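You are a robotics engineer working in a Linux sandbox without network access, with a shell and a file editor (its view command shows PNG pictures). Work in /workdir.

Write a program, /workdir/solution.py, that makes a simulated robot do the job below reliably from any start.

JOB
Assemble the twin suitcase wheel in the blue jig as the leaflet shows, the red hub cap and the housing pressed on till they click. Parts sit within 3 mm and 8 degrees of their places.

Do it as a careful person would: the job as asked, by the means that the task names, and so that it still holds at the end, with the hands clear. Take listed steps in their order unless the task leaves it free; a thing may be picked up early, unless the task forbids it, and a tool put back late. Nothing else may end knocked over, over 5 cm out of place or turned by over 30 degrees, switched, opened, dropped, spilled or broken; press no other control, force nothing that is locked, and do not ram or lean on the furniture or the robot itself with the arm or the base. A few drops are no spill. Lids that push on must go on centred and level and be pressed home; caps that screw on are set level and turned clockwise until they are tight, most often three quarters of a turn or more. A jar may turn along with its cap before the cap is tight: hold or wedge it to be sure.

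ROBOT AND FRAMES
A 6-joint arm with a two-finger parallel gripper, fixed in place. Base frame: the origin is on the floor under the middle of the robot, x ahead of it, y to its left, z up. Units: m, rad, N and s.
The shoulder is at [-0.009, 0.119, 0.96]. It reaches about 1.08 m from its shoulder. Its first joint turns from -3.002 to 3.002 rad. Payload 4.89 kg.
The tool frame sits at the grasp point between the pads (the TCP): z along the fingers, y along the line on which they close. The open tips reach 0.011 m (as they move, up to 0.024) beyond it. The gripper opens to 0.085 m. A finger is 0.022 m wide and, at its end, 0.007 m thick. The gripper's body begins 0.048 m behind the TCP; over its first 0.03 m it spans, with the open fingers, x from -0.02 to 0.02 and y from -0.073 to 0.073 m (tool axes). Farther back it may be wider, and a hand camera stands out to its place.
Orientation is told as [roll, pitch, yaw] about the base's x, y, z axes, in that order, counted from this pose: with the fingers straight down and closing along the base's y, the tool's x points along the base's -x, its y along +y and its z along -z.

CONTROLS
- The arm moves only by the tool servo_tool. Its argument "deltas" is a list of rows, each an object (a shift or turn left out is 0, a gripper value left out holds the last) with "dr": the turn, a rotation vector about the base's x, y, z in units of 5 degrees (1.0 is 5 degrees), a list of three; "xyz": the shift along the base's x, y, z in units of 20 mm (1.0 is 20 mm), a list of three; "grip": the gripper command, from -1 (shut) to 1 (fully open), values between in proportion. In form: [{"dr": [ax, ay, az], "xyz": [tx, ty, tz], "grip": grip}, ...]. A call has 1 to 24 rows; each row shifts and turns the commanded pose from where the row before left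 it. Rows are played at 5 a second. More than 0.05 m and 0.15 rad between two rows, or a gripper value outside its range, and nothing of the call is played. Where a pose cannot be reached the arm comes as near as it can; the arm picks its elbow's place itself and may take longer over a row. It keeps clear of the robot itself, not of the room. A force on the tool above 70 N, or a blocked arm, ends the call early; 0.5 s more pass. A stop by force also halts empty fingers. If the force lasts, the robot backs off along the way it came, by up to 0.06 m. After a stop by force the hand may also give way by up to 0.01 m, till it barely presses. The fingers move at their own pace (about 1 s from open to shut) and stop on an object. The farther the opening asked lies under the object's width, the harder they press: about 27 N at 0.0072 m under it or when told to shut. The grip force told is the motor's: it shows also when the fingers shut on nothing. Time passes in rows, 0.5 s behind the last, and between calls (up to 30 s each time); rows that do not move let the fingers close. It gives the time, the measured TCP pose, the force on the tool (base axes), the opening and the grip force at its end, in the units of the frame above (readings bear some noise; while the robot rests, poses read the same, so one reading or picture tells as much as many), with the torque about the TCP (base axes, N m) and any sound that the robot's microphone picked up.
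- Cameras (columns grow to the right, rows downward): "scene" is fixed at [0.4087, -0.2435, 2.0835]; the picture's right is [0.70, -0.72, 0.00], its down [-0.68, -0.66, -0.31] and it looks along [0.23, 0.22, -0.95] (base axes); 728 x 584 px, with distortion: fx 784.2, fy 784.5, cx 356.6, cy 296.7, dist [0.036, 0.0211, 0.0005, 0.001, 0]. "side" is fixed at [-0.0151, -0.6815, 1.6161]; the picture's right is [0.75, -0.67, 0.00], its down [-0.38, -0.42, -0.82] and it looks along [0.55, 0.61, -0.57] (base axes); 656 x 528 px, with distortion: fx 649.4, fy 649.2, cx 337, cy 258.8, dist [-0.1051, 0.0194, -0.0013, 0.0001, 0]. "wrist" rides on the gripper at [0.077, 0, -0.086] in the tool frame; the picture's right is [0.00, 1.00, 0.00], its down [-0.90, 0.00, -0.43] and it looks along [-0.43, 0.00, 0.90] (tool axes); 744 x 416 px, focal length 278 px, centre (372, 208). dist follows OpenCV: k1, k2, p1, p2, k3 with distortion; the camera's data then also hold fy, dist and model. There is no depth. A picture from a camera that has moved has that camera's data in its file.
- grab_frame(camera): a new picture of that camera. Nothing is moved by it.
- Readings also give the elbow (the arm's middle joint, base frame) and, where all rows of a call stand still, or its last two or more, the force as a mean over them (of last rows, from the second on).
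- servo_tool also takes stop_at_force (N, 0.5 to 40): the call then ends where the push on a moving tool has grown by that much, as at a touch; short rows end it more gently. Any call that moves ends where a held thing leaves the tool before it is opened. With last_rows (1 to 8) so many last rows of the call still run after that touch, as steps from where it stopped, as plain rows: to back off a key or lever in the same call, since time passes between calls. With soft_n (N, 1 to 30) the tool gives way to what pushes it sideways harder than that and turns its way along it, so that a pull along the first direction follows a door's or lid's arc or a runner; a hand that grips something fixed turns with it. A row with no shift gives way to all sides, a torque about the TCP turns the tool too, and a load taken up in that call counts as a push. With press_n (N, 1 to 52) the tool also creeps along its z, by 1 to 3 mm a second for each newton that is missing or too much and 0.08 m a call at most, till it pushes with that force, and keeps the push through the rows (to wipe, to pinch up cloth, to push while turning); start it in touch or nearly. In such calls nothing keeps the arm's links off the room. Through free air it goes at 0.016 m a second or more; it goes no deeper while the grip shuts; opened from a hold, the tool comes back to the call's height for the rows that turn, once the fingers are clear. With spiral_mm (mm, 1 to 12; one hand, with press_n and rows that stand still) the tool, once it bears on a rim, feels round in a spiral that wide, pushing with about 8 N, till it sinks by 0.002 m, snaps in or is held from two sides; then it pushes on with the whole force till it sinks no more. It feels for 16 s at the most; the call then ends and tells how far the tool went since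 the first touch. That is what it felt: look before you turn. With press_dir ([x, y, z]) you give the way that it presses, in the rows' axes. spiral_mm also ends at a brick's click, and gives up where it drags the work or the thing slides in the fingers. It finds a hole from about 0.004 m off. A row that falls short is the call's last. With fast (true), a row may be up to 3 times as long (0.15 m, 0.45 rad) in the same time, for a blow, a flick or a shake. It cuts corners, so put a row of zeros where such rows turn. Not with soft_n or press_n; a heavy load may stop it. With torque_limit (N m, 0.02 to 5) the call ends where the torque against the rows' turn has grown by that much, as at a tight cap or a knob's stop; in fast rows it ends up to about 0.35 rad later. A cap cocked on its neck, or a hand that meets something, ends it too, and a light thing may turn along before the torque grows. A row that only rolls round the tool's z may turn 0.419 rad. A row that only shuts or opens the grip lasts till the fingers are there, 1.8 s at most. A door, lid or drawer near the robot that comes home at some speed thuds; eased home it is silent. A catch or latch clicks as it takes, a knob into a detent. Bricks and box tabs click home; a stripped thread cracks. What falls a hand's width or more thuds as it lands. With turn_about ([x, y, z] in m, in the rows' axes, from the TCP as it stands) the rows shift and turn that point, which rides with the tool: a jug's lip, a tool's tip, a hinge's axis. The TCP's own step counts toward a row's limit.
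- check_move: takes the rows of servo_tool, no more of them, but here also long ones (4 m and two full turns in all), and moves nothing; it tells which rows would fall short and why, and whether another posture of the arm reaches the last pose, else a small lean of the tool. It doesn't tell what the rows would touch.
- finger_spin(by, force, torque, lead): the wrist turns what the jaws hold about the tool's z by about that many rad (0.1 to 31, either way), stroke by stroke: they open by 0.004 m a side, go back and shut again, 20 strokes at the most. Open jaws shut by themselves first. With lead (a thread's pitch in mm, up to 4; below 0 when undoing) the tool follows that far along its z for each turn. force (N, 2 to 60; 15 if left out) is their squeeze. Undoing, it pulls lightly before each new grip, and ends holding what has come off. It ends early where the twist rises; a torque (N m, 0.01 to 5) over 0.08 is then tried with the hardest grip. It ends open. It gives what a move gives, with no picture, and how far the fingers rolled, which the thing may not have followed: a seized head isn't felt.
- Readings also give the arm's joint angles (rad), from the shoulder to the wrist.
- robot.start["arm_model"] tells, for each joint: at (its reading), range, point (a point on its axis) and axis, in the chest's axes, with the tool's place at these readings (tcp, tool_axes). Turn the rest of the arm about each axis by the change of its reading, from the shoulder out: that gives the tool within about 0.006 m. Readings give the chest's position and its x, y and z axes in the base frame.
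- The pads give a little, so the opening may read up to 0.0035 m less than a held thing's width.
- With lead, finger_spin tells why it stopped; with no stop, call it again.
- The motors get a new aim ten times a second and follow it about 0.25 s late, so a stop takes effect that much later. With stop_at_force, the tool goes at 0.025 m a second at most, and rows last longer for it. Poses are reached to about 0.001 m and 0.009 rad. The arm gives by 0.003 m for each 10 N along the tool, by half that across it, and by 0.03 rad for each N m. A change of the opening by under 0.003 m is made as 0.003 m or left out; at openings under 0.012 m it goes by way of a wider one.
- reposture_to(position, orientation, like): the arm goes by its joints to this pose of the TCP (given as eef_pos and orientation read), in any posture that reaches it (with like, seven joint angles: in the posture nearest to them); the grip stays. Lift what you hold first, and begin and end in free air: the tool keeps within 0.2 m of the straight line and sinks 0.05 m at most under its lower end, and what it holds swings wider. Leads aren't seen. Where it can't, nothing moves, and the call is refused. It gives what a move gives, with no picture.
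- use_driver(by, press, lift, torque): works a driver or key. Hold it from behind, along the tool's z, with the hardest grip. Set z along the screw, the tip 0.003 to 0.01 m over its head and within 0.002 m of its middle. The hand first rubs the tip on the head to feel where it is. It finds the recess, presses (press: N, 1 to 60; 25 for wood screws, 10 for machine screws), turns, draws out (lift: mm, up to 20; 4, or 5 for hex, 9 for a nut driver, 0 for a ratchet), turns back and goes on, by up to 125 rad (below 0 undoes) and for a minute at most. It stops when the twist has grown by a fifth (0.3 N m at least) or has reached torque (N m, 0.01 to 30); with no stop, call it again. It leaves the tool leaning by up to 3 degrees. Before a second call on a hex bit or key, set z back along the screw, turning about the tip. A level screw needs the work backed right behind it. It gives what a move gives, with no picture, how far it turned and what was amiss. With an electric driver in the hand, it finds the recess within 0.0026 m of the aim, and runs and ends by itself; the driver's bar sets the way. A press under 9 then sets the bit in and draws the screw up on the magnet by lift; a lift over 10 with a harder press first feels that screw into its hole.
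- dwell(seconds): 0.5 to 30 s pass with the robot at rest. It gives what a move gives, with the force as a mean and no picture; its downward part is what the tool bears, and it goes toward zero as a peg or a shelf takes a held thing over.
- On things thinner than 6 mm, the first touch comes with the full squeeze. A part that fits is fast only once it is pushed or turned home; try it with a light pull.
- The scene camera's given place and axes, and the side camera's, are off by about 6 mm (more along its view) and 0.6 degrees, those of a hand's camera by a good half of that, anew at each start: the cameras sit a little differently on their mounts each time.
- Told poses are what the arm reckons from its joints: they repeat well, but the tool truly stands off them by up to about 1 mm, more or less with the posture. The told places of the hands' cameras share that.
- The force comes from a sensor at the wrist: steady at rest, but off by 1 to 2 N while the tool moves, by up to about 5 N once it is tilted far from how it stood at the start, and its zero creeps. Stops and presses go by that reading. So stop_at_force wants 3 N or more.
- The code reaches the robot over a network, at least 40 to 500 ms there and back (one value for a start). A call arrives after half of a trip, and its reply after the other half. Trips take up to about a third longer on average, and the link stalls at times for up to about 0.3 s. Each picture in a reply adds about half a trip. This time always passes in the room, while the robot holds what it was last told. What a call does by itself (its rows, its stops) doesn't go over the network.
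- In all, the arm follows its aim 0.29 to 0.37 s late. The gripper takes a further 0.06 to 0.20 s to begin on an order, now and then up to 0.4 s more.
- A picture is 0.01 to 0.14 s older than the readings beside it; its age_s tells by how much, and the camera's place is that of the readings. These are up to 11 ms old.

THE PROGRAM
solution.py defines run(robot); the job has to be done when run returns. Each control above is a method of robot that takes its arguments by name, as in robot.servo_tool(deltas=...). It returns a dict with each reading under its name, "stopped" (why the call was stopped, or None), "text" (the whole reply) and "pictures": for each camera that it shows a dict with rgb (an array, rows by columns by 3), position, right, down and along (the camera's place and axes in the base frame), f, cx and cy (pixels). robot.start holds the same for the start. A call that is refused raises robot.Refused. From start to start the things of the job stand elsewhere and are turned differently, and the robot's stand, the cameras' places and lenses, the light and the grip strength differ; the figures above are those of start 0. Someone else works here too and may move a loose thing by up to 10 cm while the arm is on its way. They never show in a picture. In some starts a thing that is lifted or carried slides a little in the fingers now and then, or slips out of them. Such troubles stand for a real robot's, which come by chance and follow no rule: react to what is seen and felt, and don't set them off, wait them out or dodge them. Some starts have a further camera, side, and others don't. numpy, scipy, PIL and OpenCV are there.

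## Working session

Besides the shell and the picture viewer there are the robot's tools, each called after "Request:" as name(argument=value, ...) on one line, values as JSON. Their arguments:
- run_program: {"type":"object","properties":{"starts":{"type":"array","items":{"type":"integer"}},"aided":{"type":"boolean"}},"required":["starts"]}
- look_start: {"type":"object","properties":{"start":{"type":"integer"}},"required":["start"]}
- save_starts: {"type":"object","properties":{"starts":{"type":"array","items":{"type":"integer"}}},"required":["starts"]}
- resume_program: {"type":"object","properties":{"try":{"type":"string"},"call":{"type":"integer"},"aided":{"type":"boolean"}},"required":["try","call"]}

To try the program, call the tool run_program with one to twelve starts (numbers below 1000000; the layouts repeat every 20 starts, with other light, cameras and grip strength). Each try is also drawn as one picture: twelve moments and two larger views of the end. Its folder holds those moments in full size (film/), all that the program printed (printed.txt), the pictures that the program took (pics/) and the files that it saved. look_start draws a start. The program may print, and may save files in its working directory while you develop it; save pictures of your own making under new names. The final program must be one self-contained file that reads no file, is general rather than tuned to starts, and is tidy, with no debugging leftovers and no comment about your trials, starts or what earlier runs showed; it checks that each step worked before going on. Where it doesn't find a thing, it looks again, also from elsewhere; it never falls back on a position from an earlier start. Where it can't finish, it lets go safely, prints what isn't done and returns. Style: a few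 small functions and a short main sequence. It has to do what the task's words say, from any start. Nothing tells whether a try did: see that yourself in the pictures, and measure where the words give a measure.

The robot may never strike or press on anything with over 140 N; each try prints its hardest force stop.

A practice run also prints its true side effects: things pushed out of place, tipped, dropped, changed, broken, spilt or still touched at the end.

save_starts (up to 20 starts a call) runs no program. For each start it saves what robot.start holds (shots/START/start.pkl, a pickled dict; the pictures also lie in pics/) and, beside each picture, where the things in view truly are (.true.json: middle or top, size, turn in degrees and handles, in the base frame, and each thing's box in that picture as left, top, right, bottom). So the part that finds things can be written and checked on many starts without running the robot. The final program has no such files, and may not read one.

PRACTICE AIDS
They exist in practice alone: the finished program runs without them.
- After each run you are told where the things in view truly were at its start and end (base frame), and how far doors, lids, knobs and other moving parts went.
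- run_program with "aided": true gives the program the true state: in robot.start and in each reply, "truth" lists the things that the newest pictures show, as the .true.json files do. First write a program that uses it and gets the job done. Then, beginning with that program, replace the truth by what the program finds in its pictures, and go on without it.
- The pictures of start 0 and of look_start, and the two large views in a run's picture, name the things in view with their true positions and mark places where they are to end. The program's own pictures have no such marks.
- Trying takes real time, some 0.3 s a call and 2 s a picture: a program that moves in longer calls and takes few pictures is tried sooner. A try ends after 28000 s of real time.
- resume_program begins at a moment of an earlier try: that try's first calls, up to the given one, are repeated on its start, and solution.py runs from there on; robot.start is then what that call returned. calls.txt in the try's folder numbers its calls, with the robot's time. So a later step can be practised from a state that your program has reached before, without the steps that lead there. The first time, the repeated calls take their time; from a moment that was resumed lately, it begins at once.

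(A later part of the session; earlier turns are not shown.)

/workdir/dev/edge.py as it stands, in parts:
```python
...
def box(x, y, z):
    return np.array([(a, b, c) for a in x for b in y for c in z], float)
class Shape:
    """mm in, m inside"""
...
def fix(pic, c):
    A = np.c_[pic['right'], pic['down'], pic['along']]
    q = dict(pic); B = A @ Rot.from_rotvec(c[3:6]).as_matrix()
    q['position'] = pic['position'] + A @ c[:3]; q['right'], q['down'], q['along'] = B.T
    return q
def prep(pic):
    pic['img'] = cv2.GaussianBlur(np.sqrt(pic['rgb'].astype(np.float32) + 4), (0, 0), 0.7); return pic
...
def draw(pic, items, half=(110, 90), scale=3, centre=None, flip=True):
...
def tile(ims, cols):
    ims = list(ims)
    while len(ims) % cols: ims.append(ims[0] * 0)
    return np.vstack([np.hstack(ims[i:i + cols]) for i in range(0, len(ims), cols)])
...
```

Request:
run_program(starts=[0])

```text
start 0: the program ran to its end; ended at 74 s after 62 calls; force stops 0; side effects: none; picture: runs/005_start0/film.png
truly, at the start (base frame, m): axle pin middle [0.734, 0.332, 0.766], turned 91.0 degrees; suitcase wheel middle [0.894, 0.175, 0.746], turned 126.0 degrees; suitcase wheel middle [0.609, 0.143, 0.746], turned 150.0 degrees; wheel fork middle [0.826, -0.178, 0.768], turned 0.0 degrees; thrust bearing middle [0.745, -0.173, 0.763], turned 0.0 degrees; hub cap middle [0.895, -0.121, 0.746], turned 17.0 degrees; wheel housing middle [0.68, -0.039, 0.76], turned -3.0 degrees; roll of webbing middle [0.64, 0.505, 0.75], turned -90.0 degrees
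truly, at the end (base frame, m): axle pin middle [0.734, 0.332, 0.766], turned 91.0 degrees; suitcase wheel middle [0.894, 0.175, 0.746], turned 126.0 degrees; suitcase wheel middle [0.609, 0.143, 0.746], turned 150.0 degrees; wheel fork middle [0.826, -0.178, 0.768], turned 0.0 degrees; thrust bearing middle [0.745, -0.173, 0.763], turned 0.0 degrees; hub cap middle [0.895, -0.121, 0.746], turned 17.0 degrees; wheel housing middle [0.68, -0.039, 0.76], turned -3.0 degrees; fork rest middle [0.785, -0.173, 0.751], turned -90.0 degrees
23 -0.4  -0.1 ] [7.  0.  0.2] 24.1
  corr [-0.23 -0.3   0.  ] [-7.  -0.   0.2] 25.1
go [0.49 0.83 0.1 ] [5.  4.  0.2] 26.3
  still [0.09 0.33 0.1 ] [5.  0.  0.2] 27.3
  still [0.09 0.33 0.1 ] [5.  0.  0.2] 28.4
  corr [0.39 0.43 0.1 ] [-7.   2.  -1.8] 29.3
  corr [0.39 0.43 0.2 ] [7.  0.  0.2] 30.3
  corr [-0.61 -0.57 -0.2 ] [-7.   0.  -1.8] 31.3
  corr [ 0.29 -0.17  0.1 ] [7.  0.  9.2] 32.4
  step 0 [-0.1  0.   0. ] [5.  0.  7.2] [0.1, 0.0, -0.5]
  step 0 [-0.1  0.   0. ] [5.  0.  8.2] [0.1, 0.1, -0.3]
  step 0 [-0.1  0.   0. ] [5.  0.  7.2] [0.5, 0.4, -0.8]
  step 0 [-0.1  0.   0. ] [5.  0.  7.2] [0.7, 0.5, -0.3]
  step 0 [-0.1  0.   0. ] [5.  0.  7.2] [0.0, 0.1, -0.1]
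  step 0 [-0.1  0.   0. ] [5.  0.  8.2] [0.2, 0.1, -0.6]
  step 1 [0. 0. 0.] [5.  0.  7.2] [0.2, -0.2, -0.8]
  step 1 [0. 0. 0.] [5.  0.  7.2] [-0.2, 0.1, -0.3]
  step 1 [ 0.7  0.9 -0.1] [5.  0.  8.2] [0.4, 0.1, -0.3]
  step 1 [ 0.6  0.8 -0.1] [5.  0.  8.2] [0.5, 0.2, -0.3]
  step 1 [ 0.6  0.8 -0.1] [5.  0.  8.2] [0.8, 0.1, -0.4]
  step 1 [ 0.6  0.9 -0.1] [5.  0.  8.2] [0.3, -0.2, -0.2]
  step 2 [0. 0. 0.] [5.  0.  8.2] [0.6, 0.0, -0.2]
  step 2 [ 0.  -0.1  0. ] [5.  0.  8.2] [0.6, -0.2, 0.0]
  step 2 [ 0.  -0.1  0. ] [5.  0.  8.2] [0.5, 0.1, 0.0]
  step 2 [-0.8 -0.7  1. ] [5.  0.  7.2] [0.6, 0.1, -0.2]
  step 2 [-0.8 -0.6  1. ] [5.  0.  8.2] [0.7, -0.3, -0.5]
  step 2 [-0.8 -0.7  1. ] [5.  0.  7.2] [0.5, -0.1, 0.0]
  down [ 0.5  0.5 -6.3] [5.  0.  8.2] [0.2, 0.5, 0.0] 51.9
  down [  1.    0.6 -12.5] [5.  0.  8.2] [0.1, -0.1, 0.4] 53.3
  down [  0.8   0.8 -19.1] [5.  0.  8.2] [0.6, -0.3, 0.5] 54.7
  down [  0.9   0.6 -25.1] [5.  0.  8.2] [0.5, 0.1, 0.6] 56.1
  down [  0.9   0.6 -30.1] [5.  0.  8.2] [0.4, 0.1, -0.1] 57.5
  down [  0.3  -0.1 -36.1] [5.  0.  7.2] [0.3, -0.1, 0.4] 58.9
  fwd [ 0.4  6.3 -0.2] [5.  0.  8.2] [-0.1, -0.2, -0.2] 60.4
  fwd [ 0.5 12.  -0.1] [5.  0.  7.2] [0.3, -0.9, -0.4] 61.8
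  fwd [-0.3 18.2 -0.4] [5.  0.  8.2] [-0.2, -0.5, -0.4] 63.2
  fwd [ 0.  24.3 -0.2] [5.  0.  8.2] [0.6, -0.3, -0.4] 64.6
  fwd [ 0.4 30.4 -0.1] [5.  0.  7.2] [0.4, -1.0, -0.1] 66.0
  fwd [ 0.4 35.6 -0.1] [5.  0.  7.2] [0.5, -0.2, 0.3] 67.4
{'stopped': None, 'text': 'would fall short: row 1 (row 1: joint 3 at its end (1 is at the shoulder); short by 0.212 m and 0.0 rad; no clear posture reaches the last pose from here)', 'would fall short': 'row 1 (row 1: joint 3 at its end (1 is at the shoulder); short by 0.212 m and 0.0 rad; no clear posture reaches the last pose from here)', 'pictures': {}}
```

```bash
cd /workdir && head -30 runs/005_start0/printed.txt; python3 -c "
import cv2,pickle,numpy as np
im=pickle.load(open('runs/005_start0/sign.pkl','rb'))['rgb'][::-1,::-1,::-1]
cv2.imwrite('view/sign.png',np.ascontiguousarray(im))"
```

```text
go [-0.99 -0.36 -0.5 ] [-4.   2.   0.2] 3.9
  still [-0.99  0.04 -0.3 ] [-4.   2.   0.2] 4.9
  still [-0.99  0.04 -0.3 ] [-4.   2.   0.2] 5.9
  corr [ 0.61  0.04 -0.2 ] [ 4.  -4.   0.2] 6.9
  corr [ 0.11  0.54 -0.3 ] [-3.   1.   0.2] 7.9
  corr [-0.69 -0.06  0.9 ] [-3.   1.   0.2] 8.9
  corr [ 0.71 -0.16 -0.1 ] [9.  2.  0.2] 9.9
go [-0.61  0.55 -0.6 ] [-7.  -4.   0.2] 11.7
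  still [-0.21  0.35 -0.7 ] [-5.  -0.   0.2] 12.7
  still [-0.21  0.35 -0.7 ] [-5.  -0.   0.2] 13.7
  corr [-0.21  0.35 -0.7 ] [-5.  -0.   0.2] 14.7
  corr [-0.31  0.15  0.5 ] [9.  0.  0.2] 15.7
  corr [ 0.69 -0.35  0.6 ] [-5.  -2.  -0.8] 16.7
  corr [-0.21  0.25 -0.3 ] [ 9.  -1.   0.2] 17.7
go [ 0.27 -0.3  -0.5 ] [-7.   3.   0.2] 19.1
  still [-0.43 -0.2  -0.4 ] [-7.   0.  -0.8] 20.1
  still [-0.43 -0.2  -0.4 ] [-7.   0.  -0.8] 21.1
  corr [-0.23 -0.4   0.7 ] [7.  0.  0.2] 22.1
  corr [ 0.37  0.4  -0.3 ] [-7.  -0.   0.2] 23.1
  corr [-0.23 -0.4  -0.1 ] [7.  0.  0.2] 24.1
  corr [-0.23 -0.3   0.  ] [-7.  -0.   0.2] 25.1
go [0.49 0.83 0.1 ] [5.  4.  0.2] 26.3
  still [0.09 0.33 0.1 ] [5.  0.  0.2] 27.3
  still [0.09 0.33 0.1 ] [5.  0.  0.2] 28.4
  corr [0.39 0.43 0.1 ] [-7.   2.  -1.8] 29.3
  corr [0.39 0.43 0.2 ] [7.  0.  0.2] 30.3
  corr [-0.61 -0.57 -0.2 ] [-7.   0.  -1.8] 31.3
  corr [ 0.29 -0.17  0.1 ] [7.  0.  9.2] 32.4
  step 0 [-0.1  0.   0. ] [5.  0.  7.2] [0.1, 0.0, -0.5]
  step 0 [-0.1  0.   0. ] [5.  0.  8.2] [0.1, 0.1, -0.3]
```

View /workdir/view/sign.png

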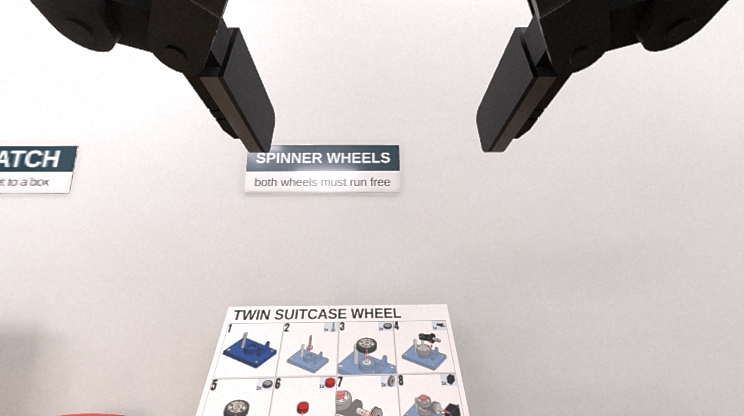

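```bash
cd /workdir && cat > dev/m_fing.py <<'EOF'
import sys; sys.path.insert(0,'dev')
from edge import *
D='runs/004_start4'; c=np.load('dev/cal4.npy')
def tip(w): return 11-44+np.sqrt(57.5**2-(w/2-5.5)**2)
ims=[]
for g,w in ((1,85.3),(0.3,55.1),(-0.3,30.3),(-0.7,13.3)):
    p=prep(pickle.load(open(f'{D}/grip{g}.pkl','rb')))
    T=np.eye(4); T[:3,:3]=p['R']; T[:3,3]=p['eef']
    A=np.c_[p['right'],p['down'],p['along']]
    print(p['R'].T@(p['position']-p['eef']))
    t=tip(w)
    sh=Shape([box((-11,11),(s*w/2,s*(w/2+7)),(t-37.5,t)) for s in (-1,1)])
    ims.append(draw(fix(p,c),[(sh,T)],(330,100),2,(372,316),flip=False))
cv2.imwrite('view/fit.png',tile(ims,1))
EOF
python3 dev/m_fing.py
```

```text
[ 7.66526309e-02  9.36306275e-05 -8.69076257e-02]
[ 0.07665283  0.00019363 -0.08690723]
[ 7.66526309e-02  9.36306275e-05 -8.69076257e-02]
[ 7.66526309e-02  9.36306275e-05 -8.69076257e-02]
```

View /workdir/view/fit.png

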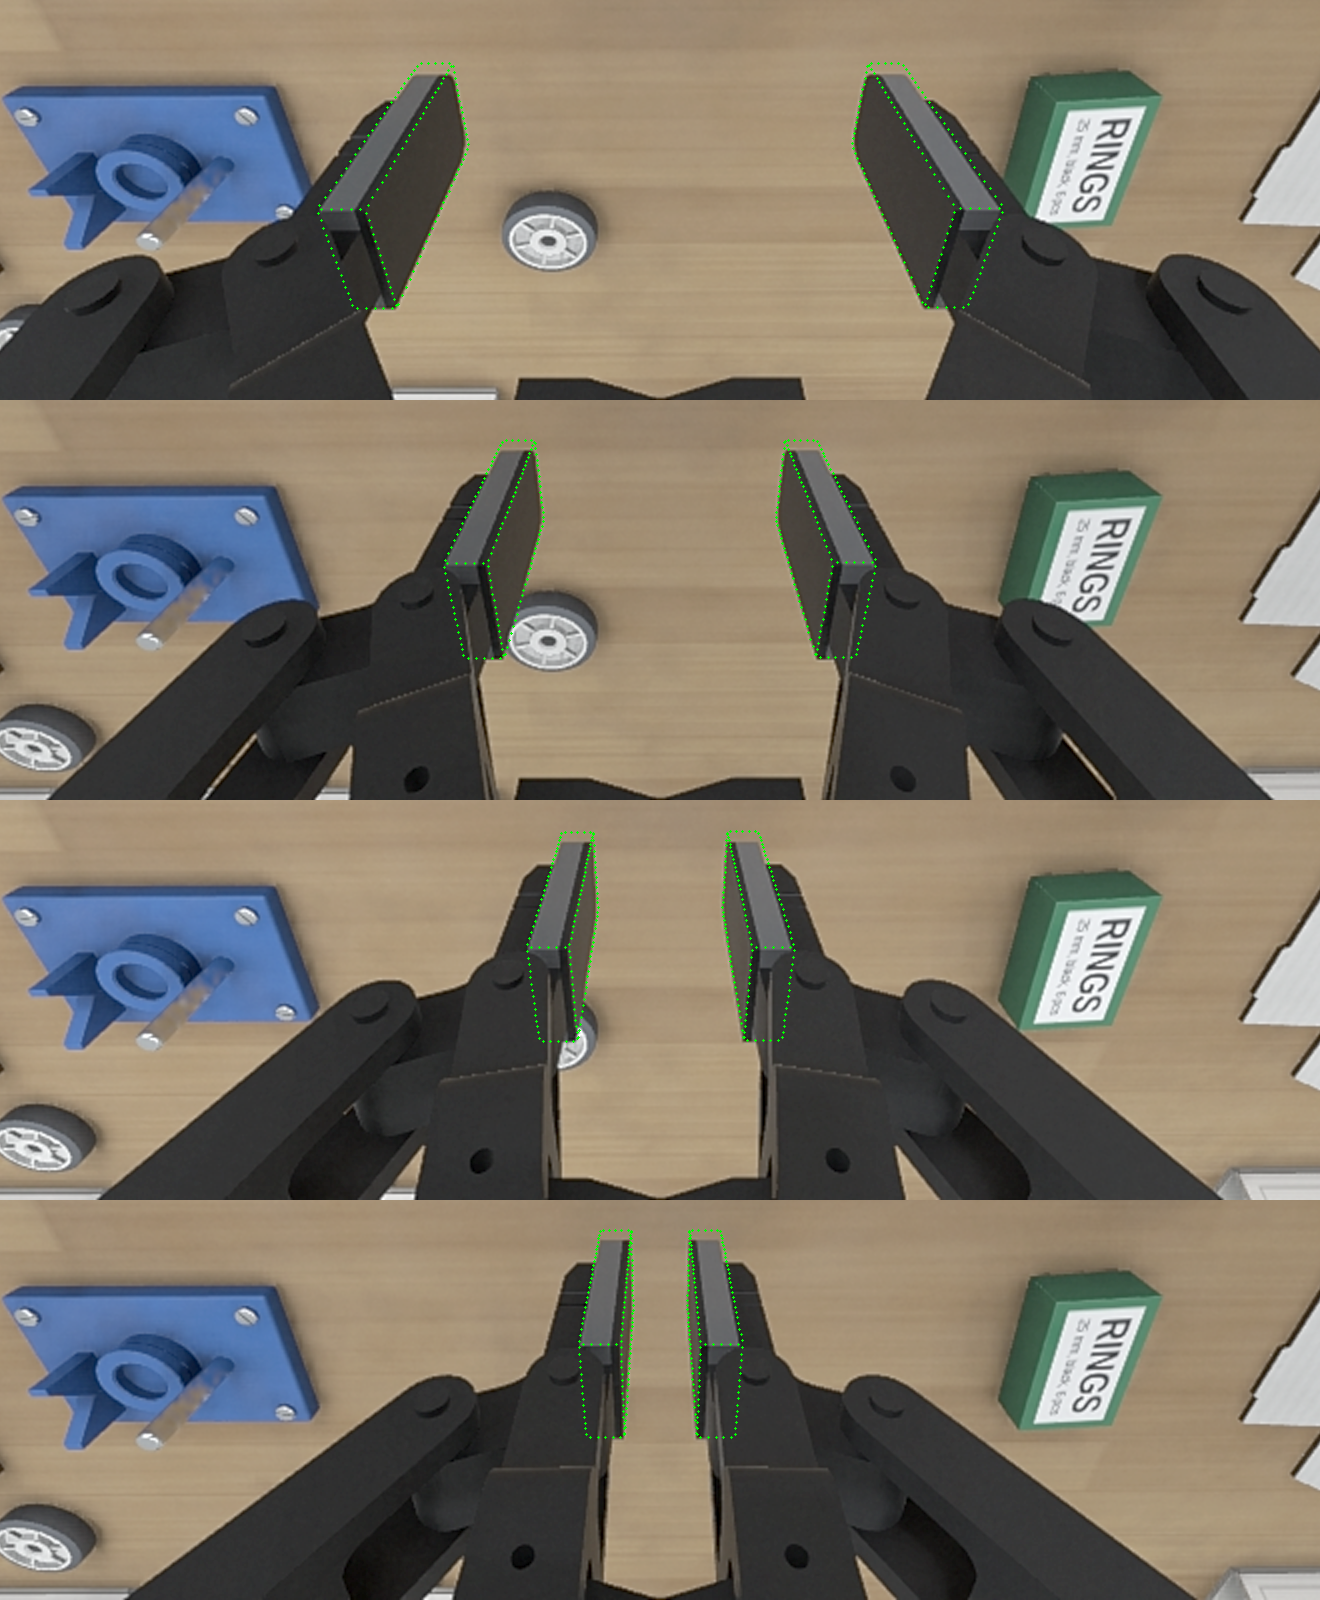

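```bash
cd /workdir && cat > dev/proto.py <<'EOF'
import numpy as np, cv2, pickle, time
from scipy.spatial import ConvexHull
from scipy.spatial.transform import Rotation as Rot
inv = np.linalg.inv
DOWN = np.diag([-1.0, 1.0, -1.0, 1.0])
def pose(xyz=(0, 0, 0), yaw=0, pitch=0, roll=0):
    T = np.eye(4); T[:3, :3] = Rot.from_euler('xyz', [roll, pitch, yaw], degrees=True).as_matrix(); T[:3, 3] = xyz; return T
def app(T, P): return P @ T[:3, :3].T + T[:3, 3]
def twist(x):
    T = np.eye(4); T[:3, :3] = Rot.from_rotvec(x[3:]).as_matrix(); T[:3, 3] = x[:3]; return T
def untwist(T): return np.r_[T[:3, 3], Rot.from_matrix(T[:3, :3]).as_rotvec()]
def shifted(T, d):
    T = T.copy(); T[:3, 3] += d; return T
def show(T): return f"{T[:3,3].round(2)} {Rot.from_matrix(T[:3,:3]).as_euler('xyz',degrees=True).round(1)}"
def ring(r, h, axis=2, at=(0, 0), n=32):
    a = np.arange(n) * 2 * np.pi / n
    return np.insert(np.c_[at[0] + r * np.cos(a), at[1] + r * np.sin(a)], axis, h, axis=1)
def turned(profile, axis=2, at=(0, 0)): return np.vstack([ring(r, h, axis, at) for r, h in profile])
def prism(outline, lo, hi, axis=2): return np.vstack([np.insert(np.array(outline, float), axis, h, axis=1) for h in (lo, hi)])
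def box(x, y, z): return np.array([(a, b, c) for a in x for b in y for c in z], float)
class Shape:
    def __init__(s, solids, holes=()):
        s.planes, rows = [], []
        def add(a, b, n1, n2, sharp):
            L = np.linalg.norm(b - a); k = int(np.ceil(L / 1.5))
            rows.extend(np.r_[a + t * (b - a), (b - a) / L, n1, n2, sharp] for t in (np.arange(k) + 0.5) / k)
        for pts in solids:
            h = ConvexHull(pts); s.planes.append(np.unique(h.equations.round(4), axis=0))
            for i, nb in enumerate(h.neighbors):
                for j in nb[nb > i]:
                    n1, n2 = h.equations[i, :3], h.equations[j, :3]
                    if n1 @ n2 < 0.9999: add(*pts[np.intersect1d(h.simplices[i], h.simplices[j])], n1, n2, n1 @ n2 < 0.93)
        for pts, n in holes:
            for a, b in zip(pts, np.roll(pts, 1, 0)): add(a, b, n, n, True)
        rows = np.array(rows)
        s.P, s.T, s.N1, s.N2, s.sharp = rows[:, :3], rows[:, 3:6], rows[:, 6:9], rows[:, 9:12], rows[:, 12] > 0
    def hides(s, P, eye):
        d = eye - P; out = np.zeros(len(P), bool)
        for pl in s.planes:
            den = d @ pl[:, :3].T
            t = -(P @ pl[:, :3].T + pl[:, 3] + 0.08) / np.where(abs(den) < 1e-9, 1e-9, den)
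            out |= np.where(den < 0, t, 0).max(1) < np.where(den >= 0, t, 1).min(1)
        return out
    def visible(s, eye):
        v = eye - s.P; f1, f2 = (v * s.N1).sum(1) > 0, (v * s.N2).sum(1) > 0
        i = np.nonzero((f1 != f2) | (s.sharp & f1))[0]
        return i[~s.hides(s.P[i], eye)]
UP = (0, 0, 1)
JIG = Shape([box((-40, 40), (-58, 62), (0.8, 9.8)), turned([(19, 10), (19, 21.7)]), turned([(4.9, 10), (4.9, 55)], at=(0, 31))]
    + [turned([(4.4, 10), (4.4, 12.6)], at=(a, b)) for a in (-30.7, 30.7) for b in (-48.4, 52.5)]
    + [prism([(11, 10), (11 + s * 19, 10), (11 + s * 19, 34), (11 + s * 15.2, 34), (11, 18.9)], -36.8, -28.9, axis=1) for s in (-1, 1)], [(ring(11.6, 21.7), UP)])
SH = dict(
 pin=Shape([turned([(11, 0), (11, 6)]), turned([(4, 6), (4, 49), (2.6, 52)])]),
 wheel=Shape([turned([(20, -6), (24.5, -5), (24.5, 5), (20, 6)])], [(ring(r, s * 6.5), (0, 0, s)) for r in (9.5, 4.25) for s in (-1, 1)]),
 cap=Shape([turned([(10.75, 0), (10.75, 9.7)])]),
 fork=Shape([turned([(11, -5.5), (11, 5.5)]), prism([(-9.9, -2), (9.9, -2), (25.2, -29.5), (-3.2, -29.5)], -5.4, 5.4), turned([(16, -29.4), (16, -37)], 1, (11, 0)), turned([(5, -37), (5, -60.3), (3.3, -64)], 1, (11, 0))], [(ring(4.2, s * 5.5), (0, 0, s)) for s in (-1, 1)]),
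 bearing=Shape([turned([(16.5, -5), (16.5, 5)], 1)], [(ring(6.25, s * 5, 1), (0, s, 0)) for s in (-1, 1)]),
 housing=Shape([prism([(-19.1, 0), (19.1, 0), (22.8, -27), (-22.8, -27)], -19.4, 19.4), box((-29, 29), (-31, -27), (-20, 20))], [(ring(5.5, 0, 1), (0, 1, 0))]))
def reach(w): return np.sqrt(57.5 ** 2 - (w / 2 - 5.5) ** 2) - 33
def fingers(w):
    t = reach(w)
    return Shape([b * [1, s, 1] for s in (-1, 1) for b in (box((-12, 12), (w / 2 - 0.5, w / 2 + 8), (t - 40, t + 0.5)),
        np.vstack([box((-9, 9), (w / 2 + 6, w / 2 + 14), (t - 6, t - 7)), box((-20, 20), (w / 2 + 2, w / 2 + 32), (t - 40, t - 41)), box((-20, 20), (0, 75), (-70, -71))]))])
class View:
    def __init__(s, pic, tool, width):
        s.rgb = pic['rgb']; s.f = pic['f']; s.c = np.array([pic['cx'], pic['cy']]); s.tool = tool; s.width = width
        s.told = np.eye(4); s.told[:3] = np.c_[pic['right'], pic['down'], pic['along'], np.array(pic['position']) * 1000]
        s.img = cv2.GaussianBlur(np.sqrt(s.rgb.astype(np.float32) + 4), (0, 0), 0.7); s.fingers = fingers(width)
    def project(s, P, mount):
        q = app(inv(s.told @ mount), P); return s.c + s.f * q[:, :2] / q[:, 2:]
    def visible(s, shape, T, mount, others=()):
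        eye = (s.told @ mount)[:3, 3]
        i = shape.visible(app(inv(T), eye))
        for sh, To in [(s.fingers, s.tool), *others]:
            i = i[~sh.hides(app(inv(To) @ T, shape.P[i]), app(inv(To), eye))]
        uv = s.project(app(T, shape.P[i]), mount)
        return i[(uv > 3).all(1) & (uv < np.array(s.rgb.shape[1::-1]) - 4).all(1)]
    def match(s, shape, T, mount, span, others=()):
        i = s.visible(shape, T, mount, others)
        uv = s.project(app(T, shape.P[i]), mount); t = s.project(app(T, shape.P[i] + 0.1 * shape.T[i]), mount) - uv
        t /= np.linalg.norm(t, axis=1, keepdims=True); n = t[:, ::-1] * [1, -1]
        k = np.arange(-span - 1, span + 1.01, 0.25); prof = 0
        for side in (-1, 0, 1):
            q = (uv[:, None] + k[None, :, None] * n[:, None] + side * t[:, None]).astype(np.float32)
            prof = prof + cv2.remap(s.img, q[..., 0], q[..., 1], cv2.INTER_CUBIC, borderMode=cv2.BORDER_REPLICATE) / 3
        g = np.linalg.norm(prof[:, 4:] - prof[:, :-4], axis=2); k = k[2:-2]
        peak = np.zeros_like(g); peak[:, 1:-1] = g[:, 1:-1] * ((g[:, 1:-1] >= g[:, :-2]) & (g[:, 1:-1] >= g[:, 2:]))
        j = (np.sqrt(peak) * np.exp(-0.5 * (k / span) ** 2)).argmax(1)
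        return shape.P[i], uv + k[j, None] * n, n, np.clip(peak[np.arange(len(j)), j] / 0.6 - 0.2, 0, 1)
    def draw(s, items, mount, name):
        im = cv2.resize(np.ascontiguousarray(s.rgb[..., ::-1]), None, fx=3, fy=3, interpolation=cv2.INTER_CUBIC)
        for shape, T in items:
            for u, v in (s.project(app(T, shape.P[s.visible(shape, T, mount, [o for o in items if o[1] is not T])]), mount) + 0.5) * 3 - 0.5: cv2.circle(im, (int(round(u)), int(round(v))), 1, (0, 255, 0), -1)
        cv2.imwrite(name + '.png', im[150:1050, 666:1566][::-1, ::-1])
def fit(views, shape, T0, mount, sigma, spans=(8, 5, 3, 2, 1.5), mount_sigma=(1e-4,) * 6, others=(), F=np.eye(4)):
    x = np.zeros(12); prior = 1 / np.r_[sigma, mount_sigma] ** 2
    un = lambda x: (F @ twist(x[:6]) @ inv(F) @ T0, mount @ twist(x[6:]))
    for span in spans:
        M = [v.match(shape, *un(x), span, others) for v in views]
        def res(x):
            T, m = un(x)
            return np.concatenate([((v.project(app(T, P), m) - uv) * n).sum(1) for v, (P, uv, n, w) in zip(views, M)])
        w0 = np.concatenate([m[3] for m in M]); r = res(x)
        J = np.array([(res(x + e * 1e-5) - r) / 1e-5 for e in np.eye(12)]).T
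        for _ in range(4):
            w = w0 / (1 + (r / (span / 3)) ** 2)
            x = x - np.linalg.solve(J.T @ (J * w[:, None]) + np.diag(prior), J.T @ (w * r) + prior * x); r = res(x)
    return *un(x), float(np.mean(w0 * (abs(r) < 0.8)))
class Arm:
    def __init__(s, robot):
        s.robot, s.r = robot, robot.start; s.aim = s.pose; s.mount = np.eye(4); s.n = 0
    @property
    def pose(s):
        roll, pitch, yaw = np.degrees(s.r['orientation'])
        return pose(np.array(s.r['eef_pos']) * 1000, yaw, pitch, roll) @ DOWN
    @property
    def width(s): return s.r['gripper_width'] * 1000
    def log(s, tag):
        extra = [l for l in s.r['text'].split('\n') if l.split(':')[0] not in ('time_s','eef_pos','orientation','ft_force','ft_torque','gripper_width','grasp_force','joint angles','elbow','chest position','chest axes',"joints allow a turn about the tool's z of")]
        print(f"  {tag} t={s.r['time_s']} p={s.pose[:3,3].round(1)} e={(s.pose[:3,3]-s.aim[:3,3]).round(1)} F={s.r['ft_force']} M={s.r['ft_torque']} w={s.width:.1f} g={s.r['grasp_force']}", extra or '')
    def move(s, goal, step=30, tag='move', **kw):
        e0, e1 = (Rot.from_matrix((T @ DOWN)[:3, :3]).as_euler('ZYX', degrees=True) for T in (s.aim, goal))
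        d = goal[:3, 3] - s.aim[:3, 3]; p0 = s.aim[:3, 3].copy()
        n = int(max(1, np.ceil(np.linalg.norm(d) / step), np.ceil(np.linalg.norm(e1 - e0) / 7)))
        way = [pose(p0 + d * t, *(e0 + (e1 - e0) * t)) @ DOWN for t in np.arange(n + 1) / n]
        rows = [{'xyz': list((b - a)[:3, 3] / 20), 'dr': list(Rot.from_matrix((b @ inv(a))[:3, :3]).as_rotvec(degrees=True) / 5)} for a, b in zip(way, way[1:])]
        for k in range(0, n, 24):
            s.r = s.robot.servo_tool(deltas=rows[k:k + 24], **kw); s.aim = way[min(k + 24, n)]
            if s.r['stopped']:
                t = (s.pose[:3, 3] - p0) @ d / (d @ d); s.aim = pose(p0 + d * t, *(e0 + (e1 - e0) * t)) @ DOWN; break
        s.log(tag)
        return s.r['stopped']
    def grip(s, w):
        s.r = s.robot.servo_tool(deltas=[{'grip': float(np.clip(w / 42.5 - 1, -1, 1))}]); s.log(f'grip {w}')
    def look(s):
        s.r = s.robot.dwell(seconds=0.5)
        r = s.robot.grab_frame(camera='wrist'); s.truth = r.get('truth')
        v = View(r['pictures']['wrist'], s.pose, s.width); s.n += 1
        pickle.dump((r['pictures']['wrist'], s.pose, s.width, s.mount), open(f'v{s.n:03d}.pkl', 'wb'))
        return v
    def travel(s, goal, z):
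        if s.aim[2, 3] < z - 1: s.move(shifted(s.aim, [0, 0, z - s.aim[2, 3]]), 15)
        s.move(shifted(goal, [0, 0, max(0, z - goal[2, 3])]))
        if goal[2, 3] < z: s.move(goal, 15)
def aim_at(P, yaw, pitch, dist):
    T = pose((0, 0, 0), yaw, pitch) @ DOWN
    return shifted(T, P - app(T, np.array([77 - 0.43 * dist, 0, -87 + 0.903 * dist])))
GR = dict(pin=((0, 0, 28), 8), wheel=((0, 0, -4.5), 49), cap=((0, 0, 2), 21.5), fork=((11, -36, -4), 32), bearing=((0, -5, -5), 33), housing=((0, -14, -8), 44))
TARGET = [('pin', (0, 0, 16)), ('wheel', (0, 0, 28.5)), ('fork', (0, 0, 41)), ('wheel', (0, 0, 53.5)), ('cap', (0, 0, 60)), ('bearing', (11, -42, 41)), ('housing', (11, -47, 41))]
def seed(t):
    T = pose(np.array(t['centre']) * 1000, t['yaw'] if t['tilt'] else 0)
    off = {'axle pin': (0, 0, -26), 'hub cap': (0, 0, -6), 'wheel fork': (-8, 26.5, 0), 'wheel housing': (0, 15, 0)}.get(t['name'], (0, 0, 0))
    return T @ pose(off)
NAME = {'pin': 'axle pin', 'wheel': 'suitcase wheel', 'cap': 'hub cap', 'fork': 'wheel fork', 'bearing': 'thrust bearing', 'housing': 'wheel housing'}
def find_jig(a):
    pic = a.robot.start['pictures']['side']; im = pic['rgb'].astype(int)
    m = ((im[..., 2] - im[..., 0] > 35) & (im[..., 2] - im[..., 1] > 25)).astype(np.uint8)
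    n, l, st, c = cv2.connectedComponentsWithStats(m)
    for i in range(1, n):
        if st[i, 4] < 200: continue
        v, u = np.nonzero(l == i); d = ((u - pic['cx']) / pic['f'])[:, None] * pic['right'] + ((v - pic['cy']) / pic['f'])[:, None] * pic['down'] + pic['along']
        P = pic['position'] + d * ((0.75 - pic['position'][2]) / d[:, 2])[:, None]
        r = cv2.minAreaRect(P[:, :2].astype(np.float32))
        if 0.5 < r[0][0] < 0.85 and 0.07 < min(r[1]) and max(r[1]) < 0.16: J = np.array([r[0][0] * 1000, r[0][1] * 1000, 740])
    a.travel(aim_at(J, 0, 20, 220), 880); v = a.look()
    im = v.rgb.astype(int); m = ((im[..., 2] - im[..., 0] > 25) & (im[..., 2] - im[..., 1] > 15)).astype(np.uint8)
    n, l, st, c = cv2.connectedComponentsWithStats(m); i = 1 + np.argmin(np.linalg.norm(c[1:] - [372, 208], axis=1) + 1e3 * (st[1:, 4] < 2000))
    y, x = np.nonzero(l == i); d = np.c_[(np.c_[x, y] - v.c) / v.f, np.ones(len(x))] @ v.told[:3, :3].T
    P = v.told[:3, 3] + d * ((750 - v.told[2, 3]) / d[:, 2])[:, None]
    r = cv2.minAreaRect(P[:, :2].astype(np.float32)); J = pose((r[0][0], r[0][1] - 2, 740))
    views = [v]; C = J[:3, 3] + [0, 0, 20]
    for yaw, pitch, dist in ((90, 0, 170), (60, -25, 160), (0, -25, 160), (-60, -25, 160), (-90, 0, 170)):
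        a.travel(aim_at(C, yaw, pitch, dist), 830); views.append(a.look())
    J, a.mount, q = fit(views, JIG, J, a.mount, (10, 10, 10, .001, .001, .1), (12, 10, 8, 5, 3, 2, 1.5, 1.5), (4, 4, 4, .007, .007, .007), F=J)
    print('jig', show(J), untwist(a.mount).round(4), q)
    return J
def pick(a, name, J):
    a.travel(aim_at(J[:3, 3] + [-60, 0, 0], 0, 0, 300), 880)
    tr = [t for t in a.robot.grab_frame(camera='scene')['truth'] + a.robot.grab_frame(camera='side')['truth'] if t['name'] == NAME[name] and np.linalg.norm(np.array(t['centre'][:2]) * 1000 - J[:2, 3]) > 20][0]
    print(name, tr); T = seed(tr); centre, w = GR[name]
    round_ = name in ('pin', 'wheel', 'cap')
    yaw = 0 if round_ else tr['yaw'] - 90
    views = []
    for dy, pitch in ((50 if not round_ else -40, -10), (0, 0)):
        a.travel(aim_at(np.array(tr['centre']) * 1000, yaw + dy, pitch, 160), 850); views.append(a.look())
    T, _, q = fit(views, SH[name], T, a.mount, (10, 10, 1, .003, .003, 1e-4 if round_ else .2), F=pose(T[:3, 3]))
    print('  fit', show(T), q); views[-1].draw([(SH[name], T)], a.mount, f'{a.n:03d}_see_{name}')
    if round_: T = T @ pose(yaw=90)
    G = pose(np.array(centre) + [0, 0, reach(w)], -90) @ DOWN
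    a.grip(w + 16)
    a.travel(shifted(T @ G, [0, 0, 40]), 830)
    a.move(T @ G, 5, 'down', stop_at_force=6)
    a.grip(0)
    H = inv(a.pose) @ T
    a.move(shifted(a.aim, [0, 0, 15]), 5, 'lift')
    return H
def in_hand(a, name, H):
    v = a.look()
    T, _, q = fit([v], SH[name], v.tool @ H, a.mount, (2, 2, 1, .03, .1, .03), F=v.tool @ pose((0, 0, 18)))
    H2 = inv(v.tool) @ T
    print('  in hand', name, 'change', (H2[:3, 3] - H[:3, 3]).round(2), np.degrees(untwist(H2 @ inv(H))[3:]).round(1), 'q', round(q, 2), [(t['centre'], t['yaw'], t['tilt']) for t in a.truth if t['name'] == NAME[name]]); v.draw([(SH[name], T)], a.mount, f'{a.n:03d}_hand_{name}')
    return H2
def run(robot):
    np.set_printoptions(suppress=True)
    a = Arm(robot); J = find_jig(a)
    for name, tgt in TARGET:
        H = pick(a, name, J); goal = J @ pose(tgt)
        level = name in ('bearing', 'housing')
        back = {'pin': (0, 0, 12), 'wheel': (0, 0, 68 + 6.5 + 6 - tgt[2]), 'fork': (0, 0, 39), 'cap': (0, 0, 14), 'bearing': (0, -33, 0), 'housing': (0, -23, 0)}[name]
        z = 740 + 85 + 45
        a.move(shifted(a.aim, [0, 0, z - a.aim[2, 3]]), 15); H = in_hand(a, name, H)
        a.travel(goal @ pose(back) @ inv(H), z); H = in_hand(a, name, H)
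        a.move(goal @ pose(back) @ inv(H))
        u = -np.array(back) / np.linalg.norm(back)
        a.move(goal @ pose(u * 4) @ inv(H), 2, 'insert', stop_at_force=6)
        print('  short by', (inv(goal) @ a.pose @ H)[:3, 3].round(1)); H = in_hand(a, name, H)
        print('  short by', (inv(goal) @ a.pose @ H)[:3, 3].round(1))
        if name in ('cap', 'housing'):
            for f in (15, 25, 35):
                a.move(shifted(a.aim, u * 12), 1, 'press', stop_at_force=f); H = in_hand(a, name, H)
                print('  short by', (inv(goal) @ a.pose @ H)[:3, 3].round(1))
                if 'click' in a.r['text']: break
        a.grip(GR[name][1] + 14)
        a.move(shifted(a.aim, [0, 0, 60]), 10, 'leave')
        v = a.look(); v.draw([(SH[name], goal)], a.mount, f'{a.n:03d}_placed_{name}')
        print('  truth', [(t['centre'], t['yaw'], t['tilt']) for t in a.truth if t['name'] == NAME[name]])
        a.grip(85)
EOF
cp dev/proto.py solution.py
```

```text
(no output)
```

Request:
run_program(starts=[3], aided=true)

```text
start 3: the program ran to its end; ended at 408 s after 296 calls; force stops 0; side effects: none; picture: runs/006_start3/film.png
truly, at the start (base frame, m): axle pin middle [0.495, 0.05, 0.766], turned 99.0 degrees; suitcase wheel middle [0.599, 0.246, 0.746], turned 8.0 degrees; suitcase wheel middle [0.8, 0.266, 0.746], turned -143.0 degrees; wheel fork middle [0.799, -0.132, 0.768], turned 14.0 degrees; thrust bearing middle [0.719, -0.148, 0.763], turned 14.0 degrees; hub cap middle [0.819, 0.0, 0.746], turned 30.0 degrees; wheel housing middle [0.573, -0.009, 0.76], turned 12.0 degrees; roll of webbing middle [0.59, 0.505, 0.75], turned -90.0 degrees
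truly, at the end (base frame, m): axle pin middle [0.72, 0.06, 0.782], turned 6.0 degrees; suitcase wheel middle [0.734, 0.018, 0.787], turned 176.0 degrees; suitcase wheel middle [0.8, 0.266, 0.746], turned -143.0 degrees; wheel fork middle [0.74, -0.014, 0.756], turned -3.0 degrees; thrust bearing middle [0.864, -0.05, 0.745], turned 127.0 degrees; hub cap middle [0.72, 0.06, 0.807], turned -48.0 degrees; wheel housing middle [0.735, -0.006, 0.79], turned 1.0 degrees; fork rest middle [0.758, -0.138, 0.751], turned -76.0 degrees; leaflet middle [0.986, 0.027, 0.873], turned -92.0 degrees
truly, parts that move: white card box inner wall turns from 90 (shut) to 0 (open) degrees: -0 at the start, -0 to -0 on the way, -0 at the end
=[0.9, -0.8, -1.5] M=[0.13, 0.14, -0.01] w=45.1 g=30.0 
  move t=376.3 p=[575.7  -7.1 870.6] e=[2.5 0.5 0.6] F=[0.0, -0.4, -1.8] M=[0.06, 0.01, -0.03] w=45.1 g=29.5 
  in hand housing change [ 1.27  1.58 -1.07] [-0.3 -2.8 -0.7] q 0.78 [([0.575, -0.009, 0.853], 13.0, 90)]
  move t=379.9 p=[735.4 -24.6 870.8] e=[2.9 0.5 0.8] F=[-0.1, -0.9, -1.2] M=[0.13, -0.02, -0.01] w=45.1 g=30.1 
  move t=381.7 p=[737.2 -29.  802.4] e=[ 4.7 -3.9  7.4] F=[2.1, -11.6, 12.6] M=[-0.16, 0.04, 0.01] w=44.8 g=29.3 
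  in hand housing change [ 2.46 -0.33 -2.06] [-2.1 -1.3 -2.1] q 0.35 [([0.736, -0.036, 0.789], 0.0, 127)]
  move t=384.2 p=[737.  -31.6 797.7] e=[ 4.4 -3.9  5.3] F=[3.2, -8.8, 7.4] M=[-0.22, 0.04, -0.01] w=44.8 g=28.8 
  insert t=385.5 p=[737.1 -31.6 797.4] e=[4.5 0.  5. ] F=[0.9, -0.9, -0.1] M=[0.03, 0.14, 0.02] w=44.8 g=29.1 ["stopped in row 3: the force on the tool changed by as much as was asked; the commanded pose now lies on the row's line, as far along as the tool got"]
  short by [  4.7 -27.1   4.7]
  in hand housing change [-0.14 -0.41  0.25] [-0.6 -3.2  1.5] q 0.16 [([0.735, -0.041, 0.787], -2.0, 142)]
  short by [  4.2 -27.2   4.4]
  press t=390.0 p=[739.2 -26.8 801.2] e=[6.6 0.  8.8] F=[0.2, -1.8, -0.7] M=[0.19, 0.03, 0.0] w=44.8 g=29.2 ["stopped in row 11: the force on the tool changed by as much as was asked; the commanded pose now lies on the row's line, as far along as the tool got"]
  in hand housing change [ 1.24  0.36 -1.32] [-2.9  3.7  1.3] q 0.23 [([0.738, -0.036, 0.79], -3.0, 140)]
  short by [  7.  -21.6   9.1]
  press t=394.8 p=[740.4 -19.3 806.2] e=[ 7.8 -4.5 13.8] F=[3.0, -9.6, 8.2] M=[-0.15, -0.05, -0.01] w=44.8 g=28.7 
  in hand housing change [-1.13  1.13  1.68] [-1.2 -2.6  0.8] q 0.28 [([0.739, -0.025, 0.795], -3.0, 120)]
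  short by [  9.7 -14.8  12.4]
  press t=399.6 p=[740.2  -4.7 806.3] e=[ 7.6 -1.9 13.9] F=[1.1, -4.7, 9.3] M=[-0.19, 0.08, 0.0] w=44.5 g=28.7 
  in hand housing change [ 1.28 -0.57 -2.76] [ 1.7  2.6 -4.4] q 0.3 [([0.739, -0.008, 0.793], -3.0, 92)]
  short by [ 8.9  0.6 15.2]
  grip 58 t=402.9 p=[740.2  -4.3 806.4] e=[ 7.6 -1.5 14. ] F=[1.0, -1.2, -0.6] M=[0.18, 0.16, 0.0] w=58.5 g=0.1 ['mean force: [0.92, -0.98, -0.33]']
  leave t=404.9 p=[739.3  -3.1 860.7] e=[ 6.7 -0.3  8.3] F=[-0.2, -0.2, -1.1] M=[0.0, -0.02, 0.0] w=58.5 g=0.1 
  truth [([0.735, -0.006, 0.79], 1.0, 82)]
  grip 85 t=407.8 p=[739.4  -3.1 860.6] e=[ 6.8 -0.3  8.2] F=[0.0, 0.0, -1.0] M=[-0.02, 0.01, 0.0] w=85.1 g=0.0 ['mean force: [-0.06, -0.19, -1.07]']
```

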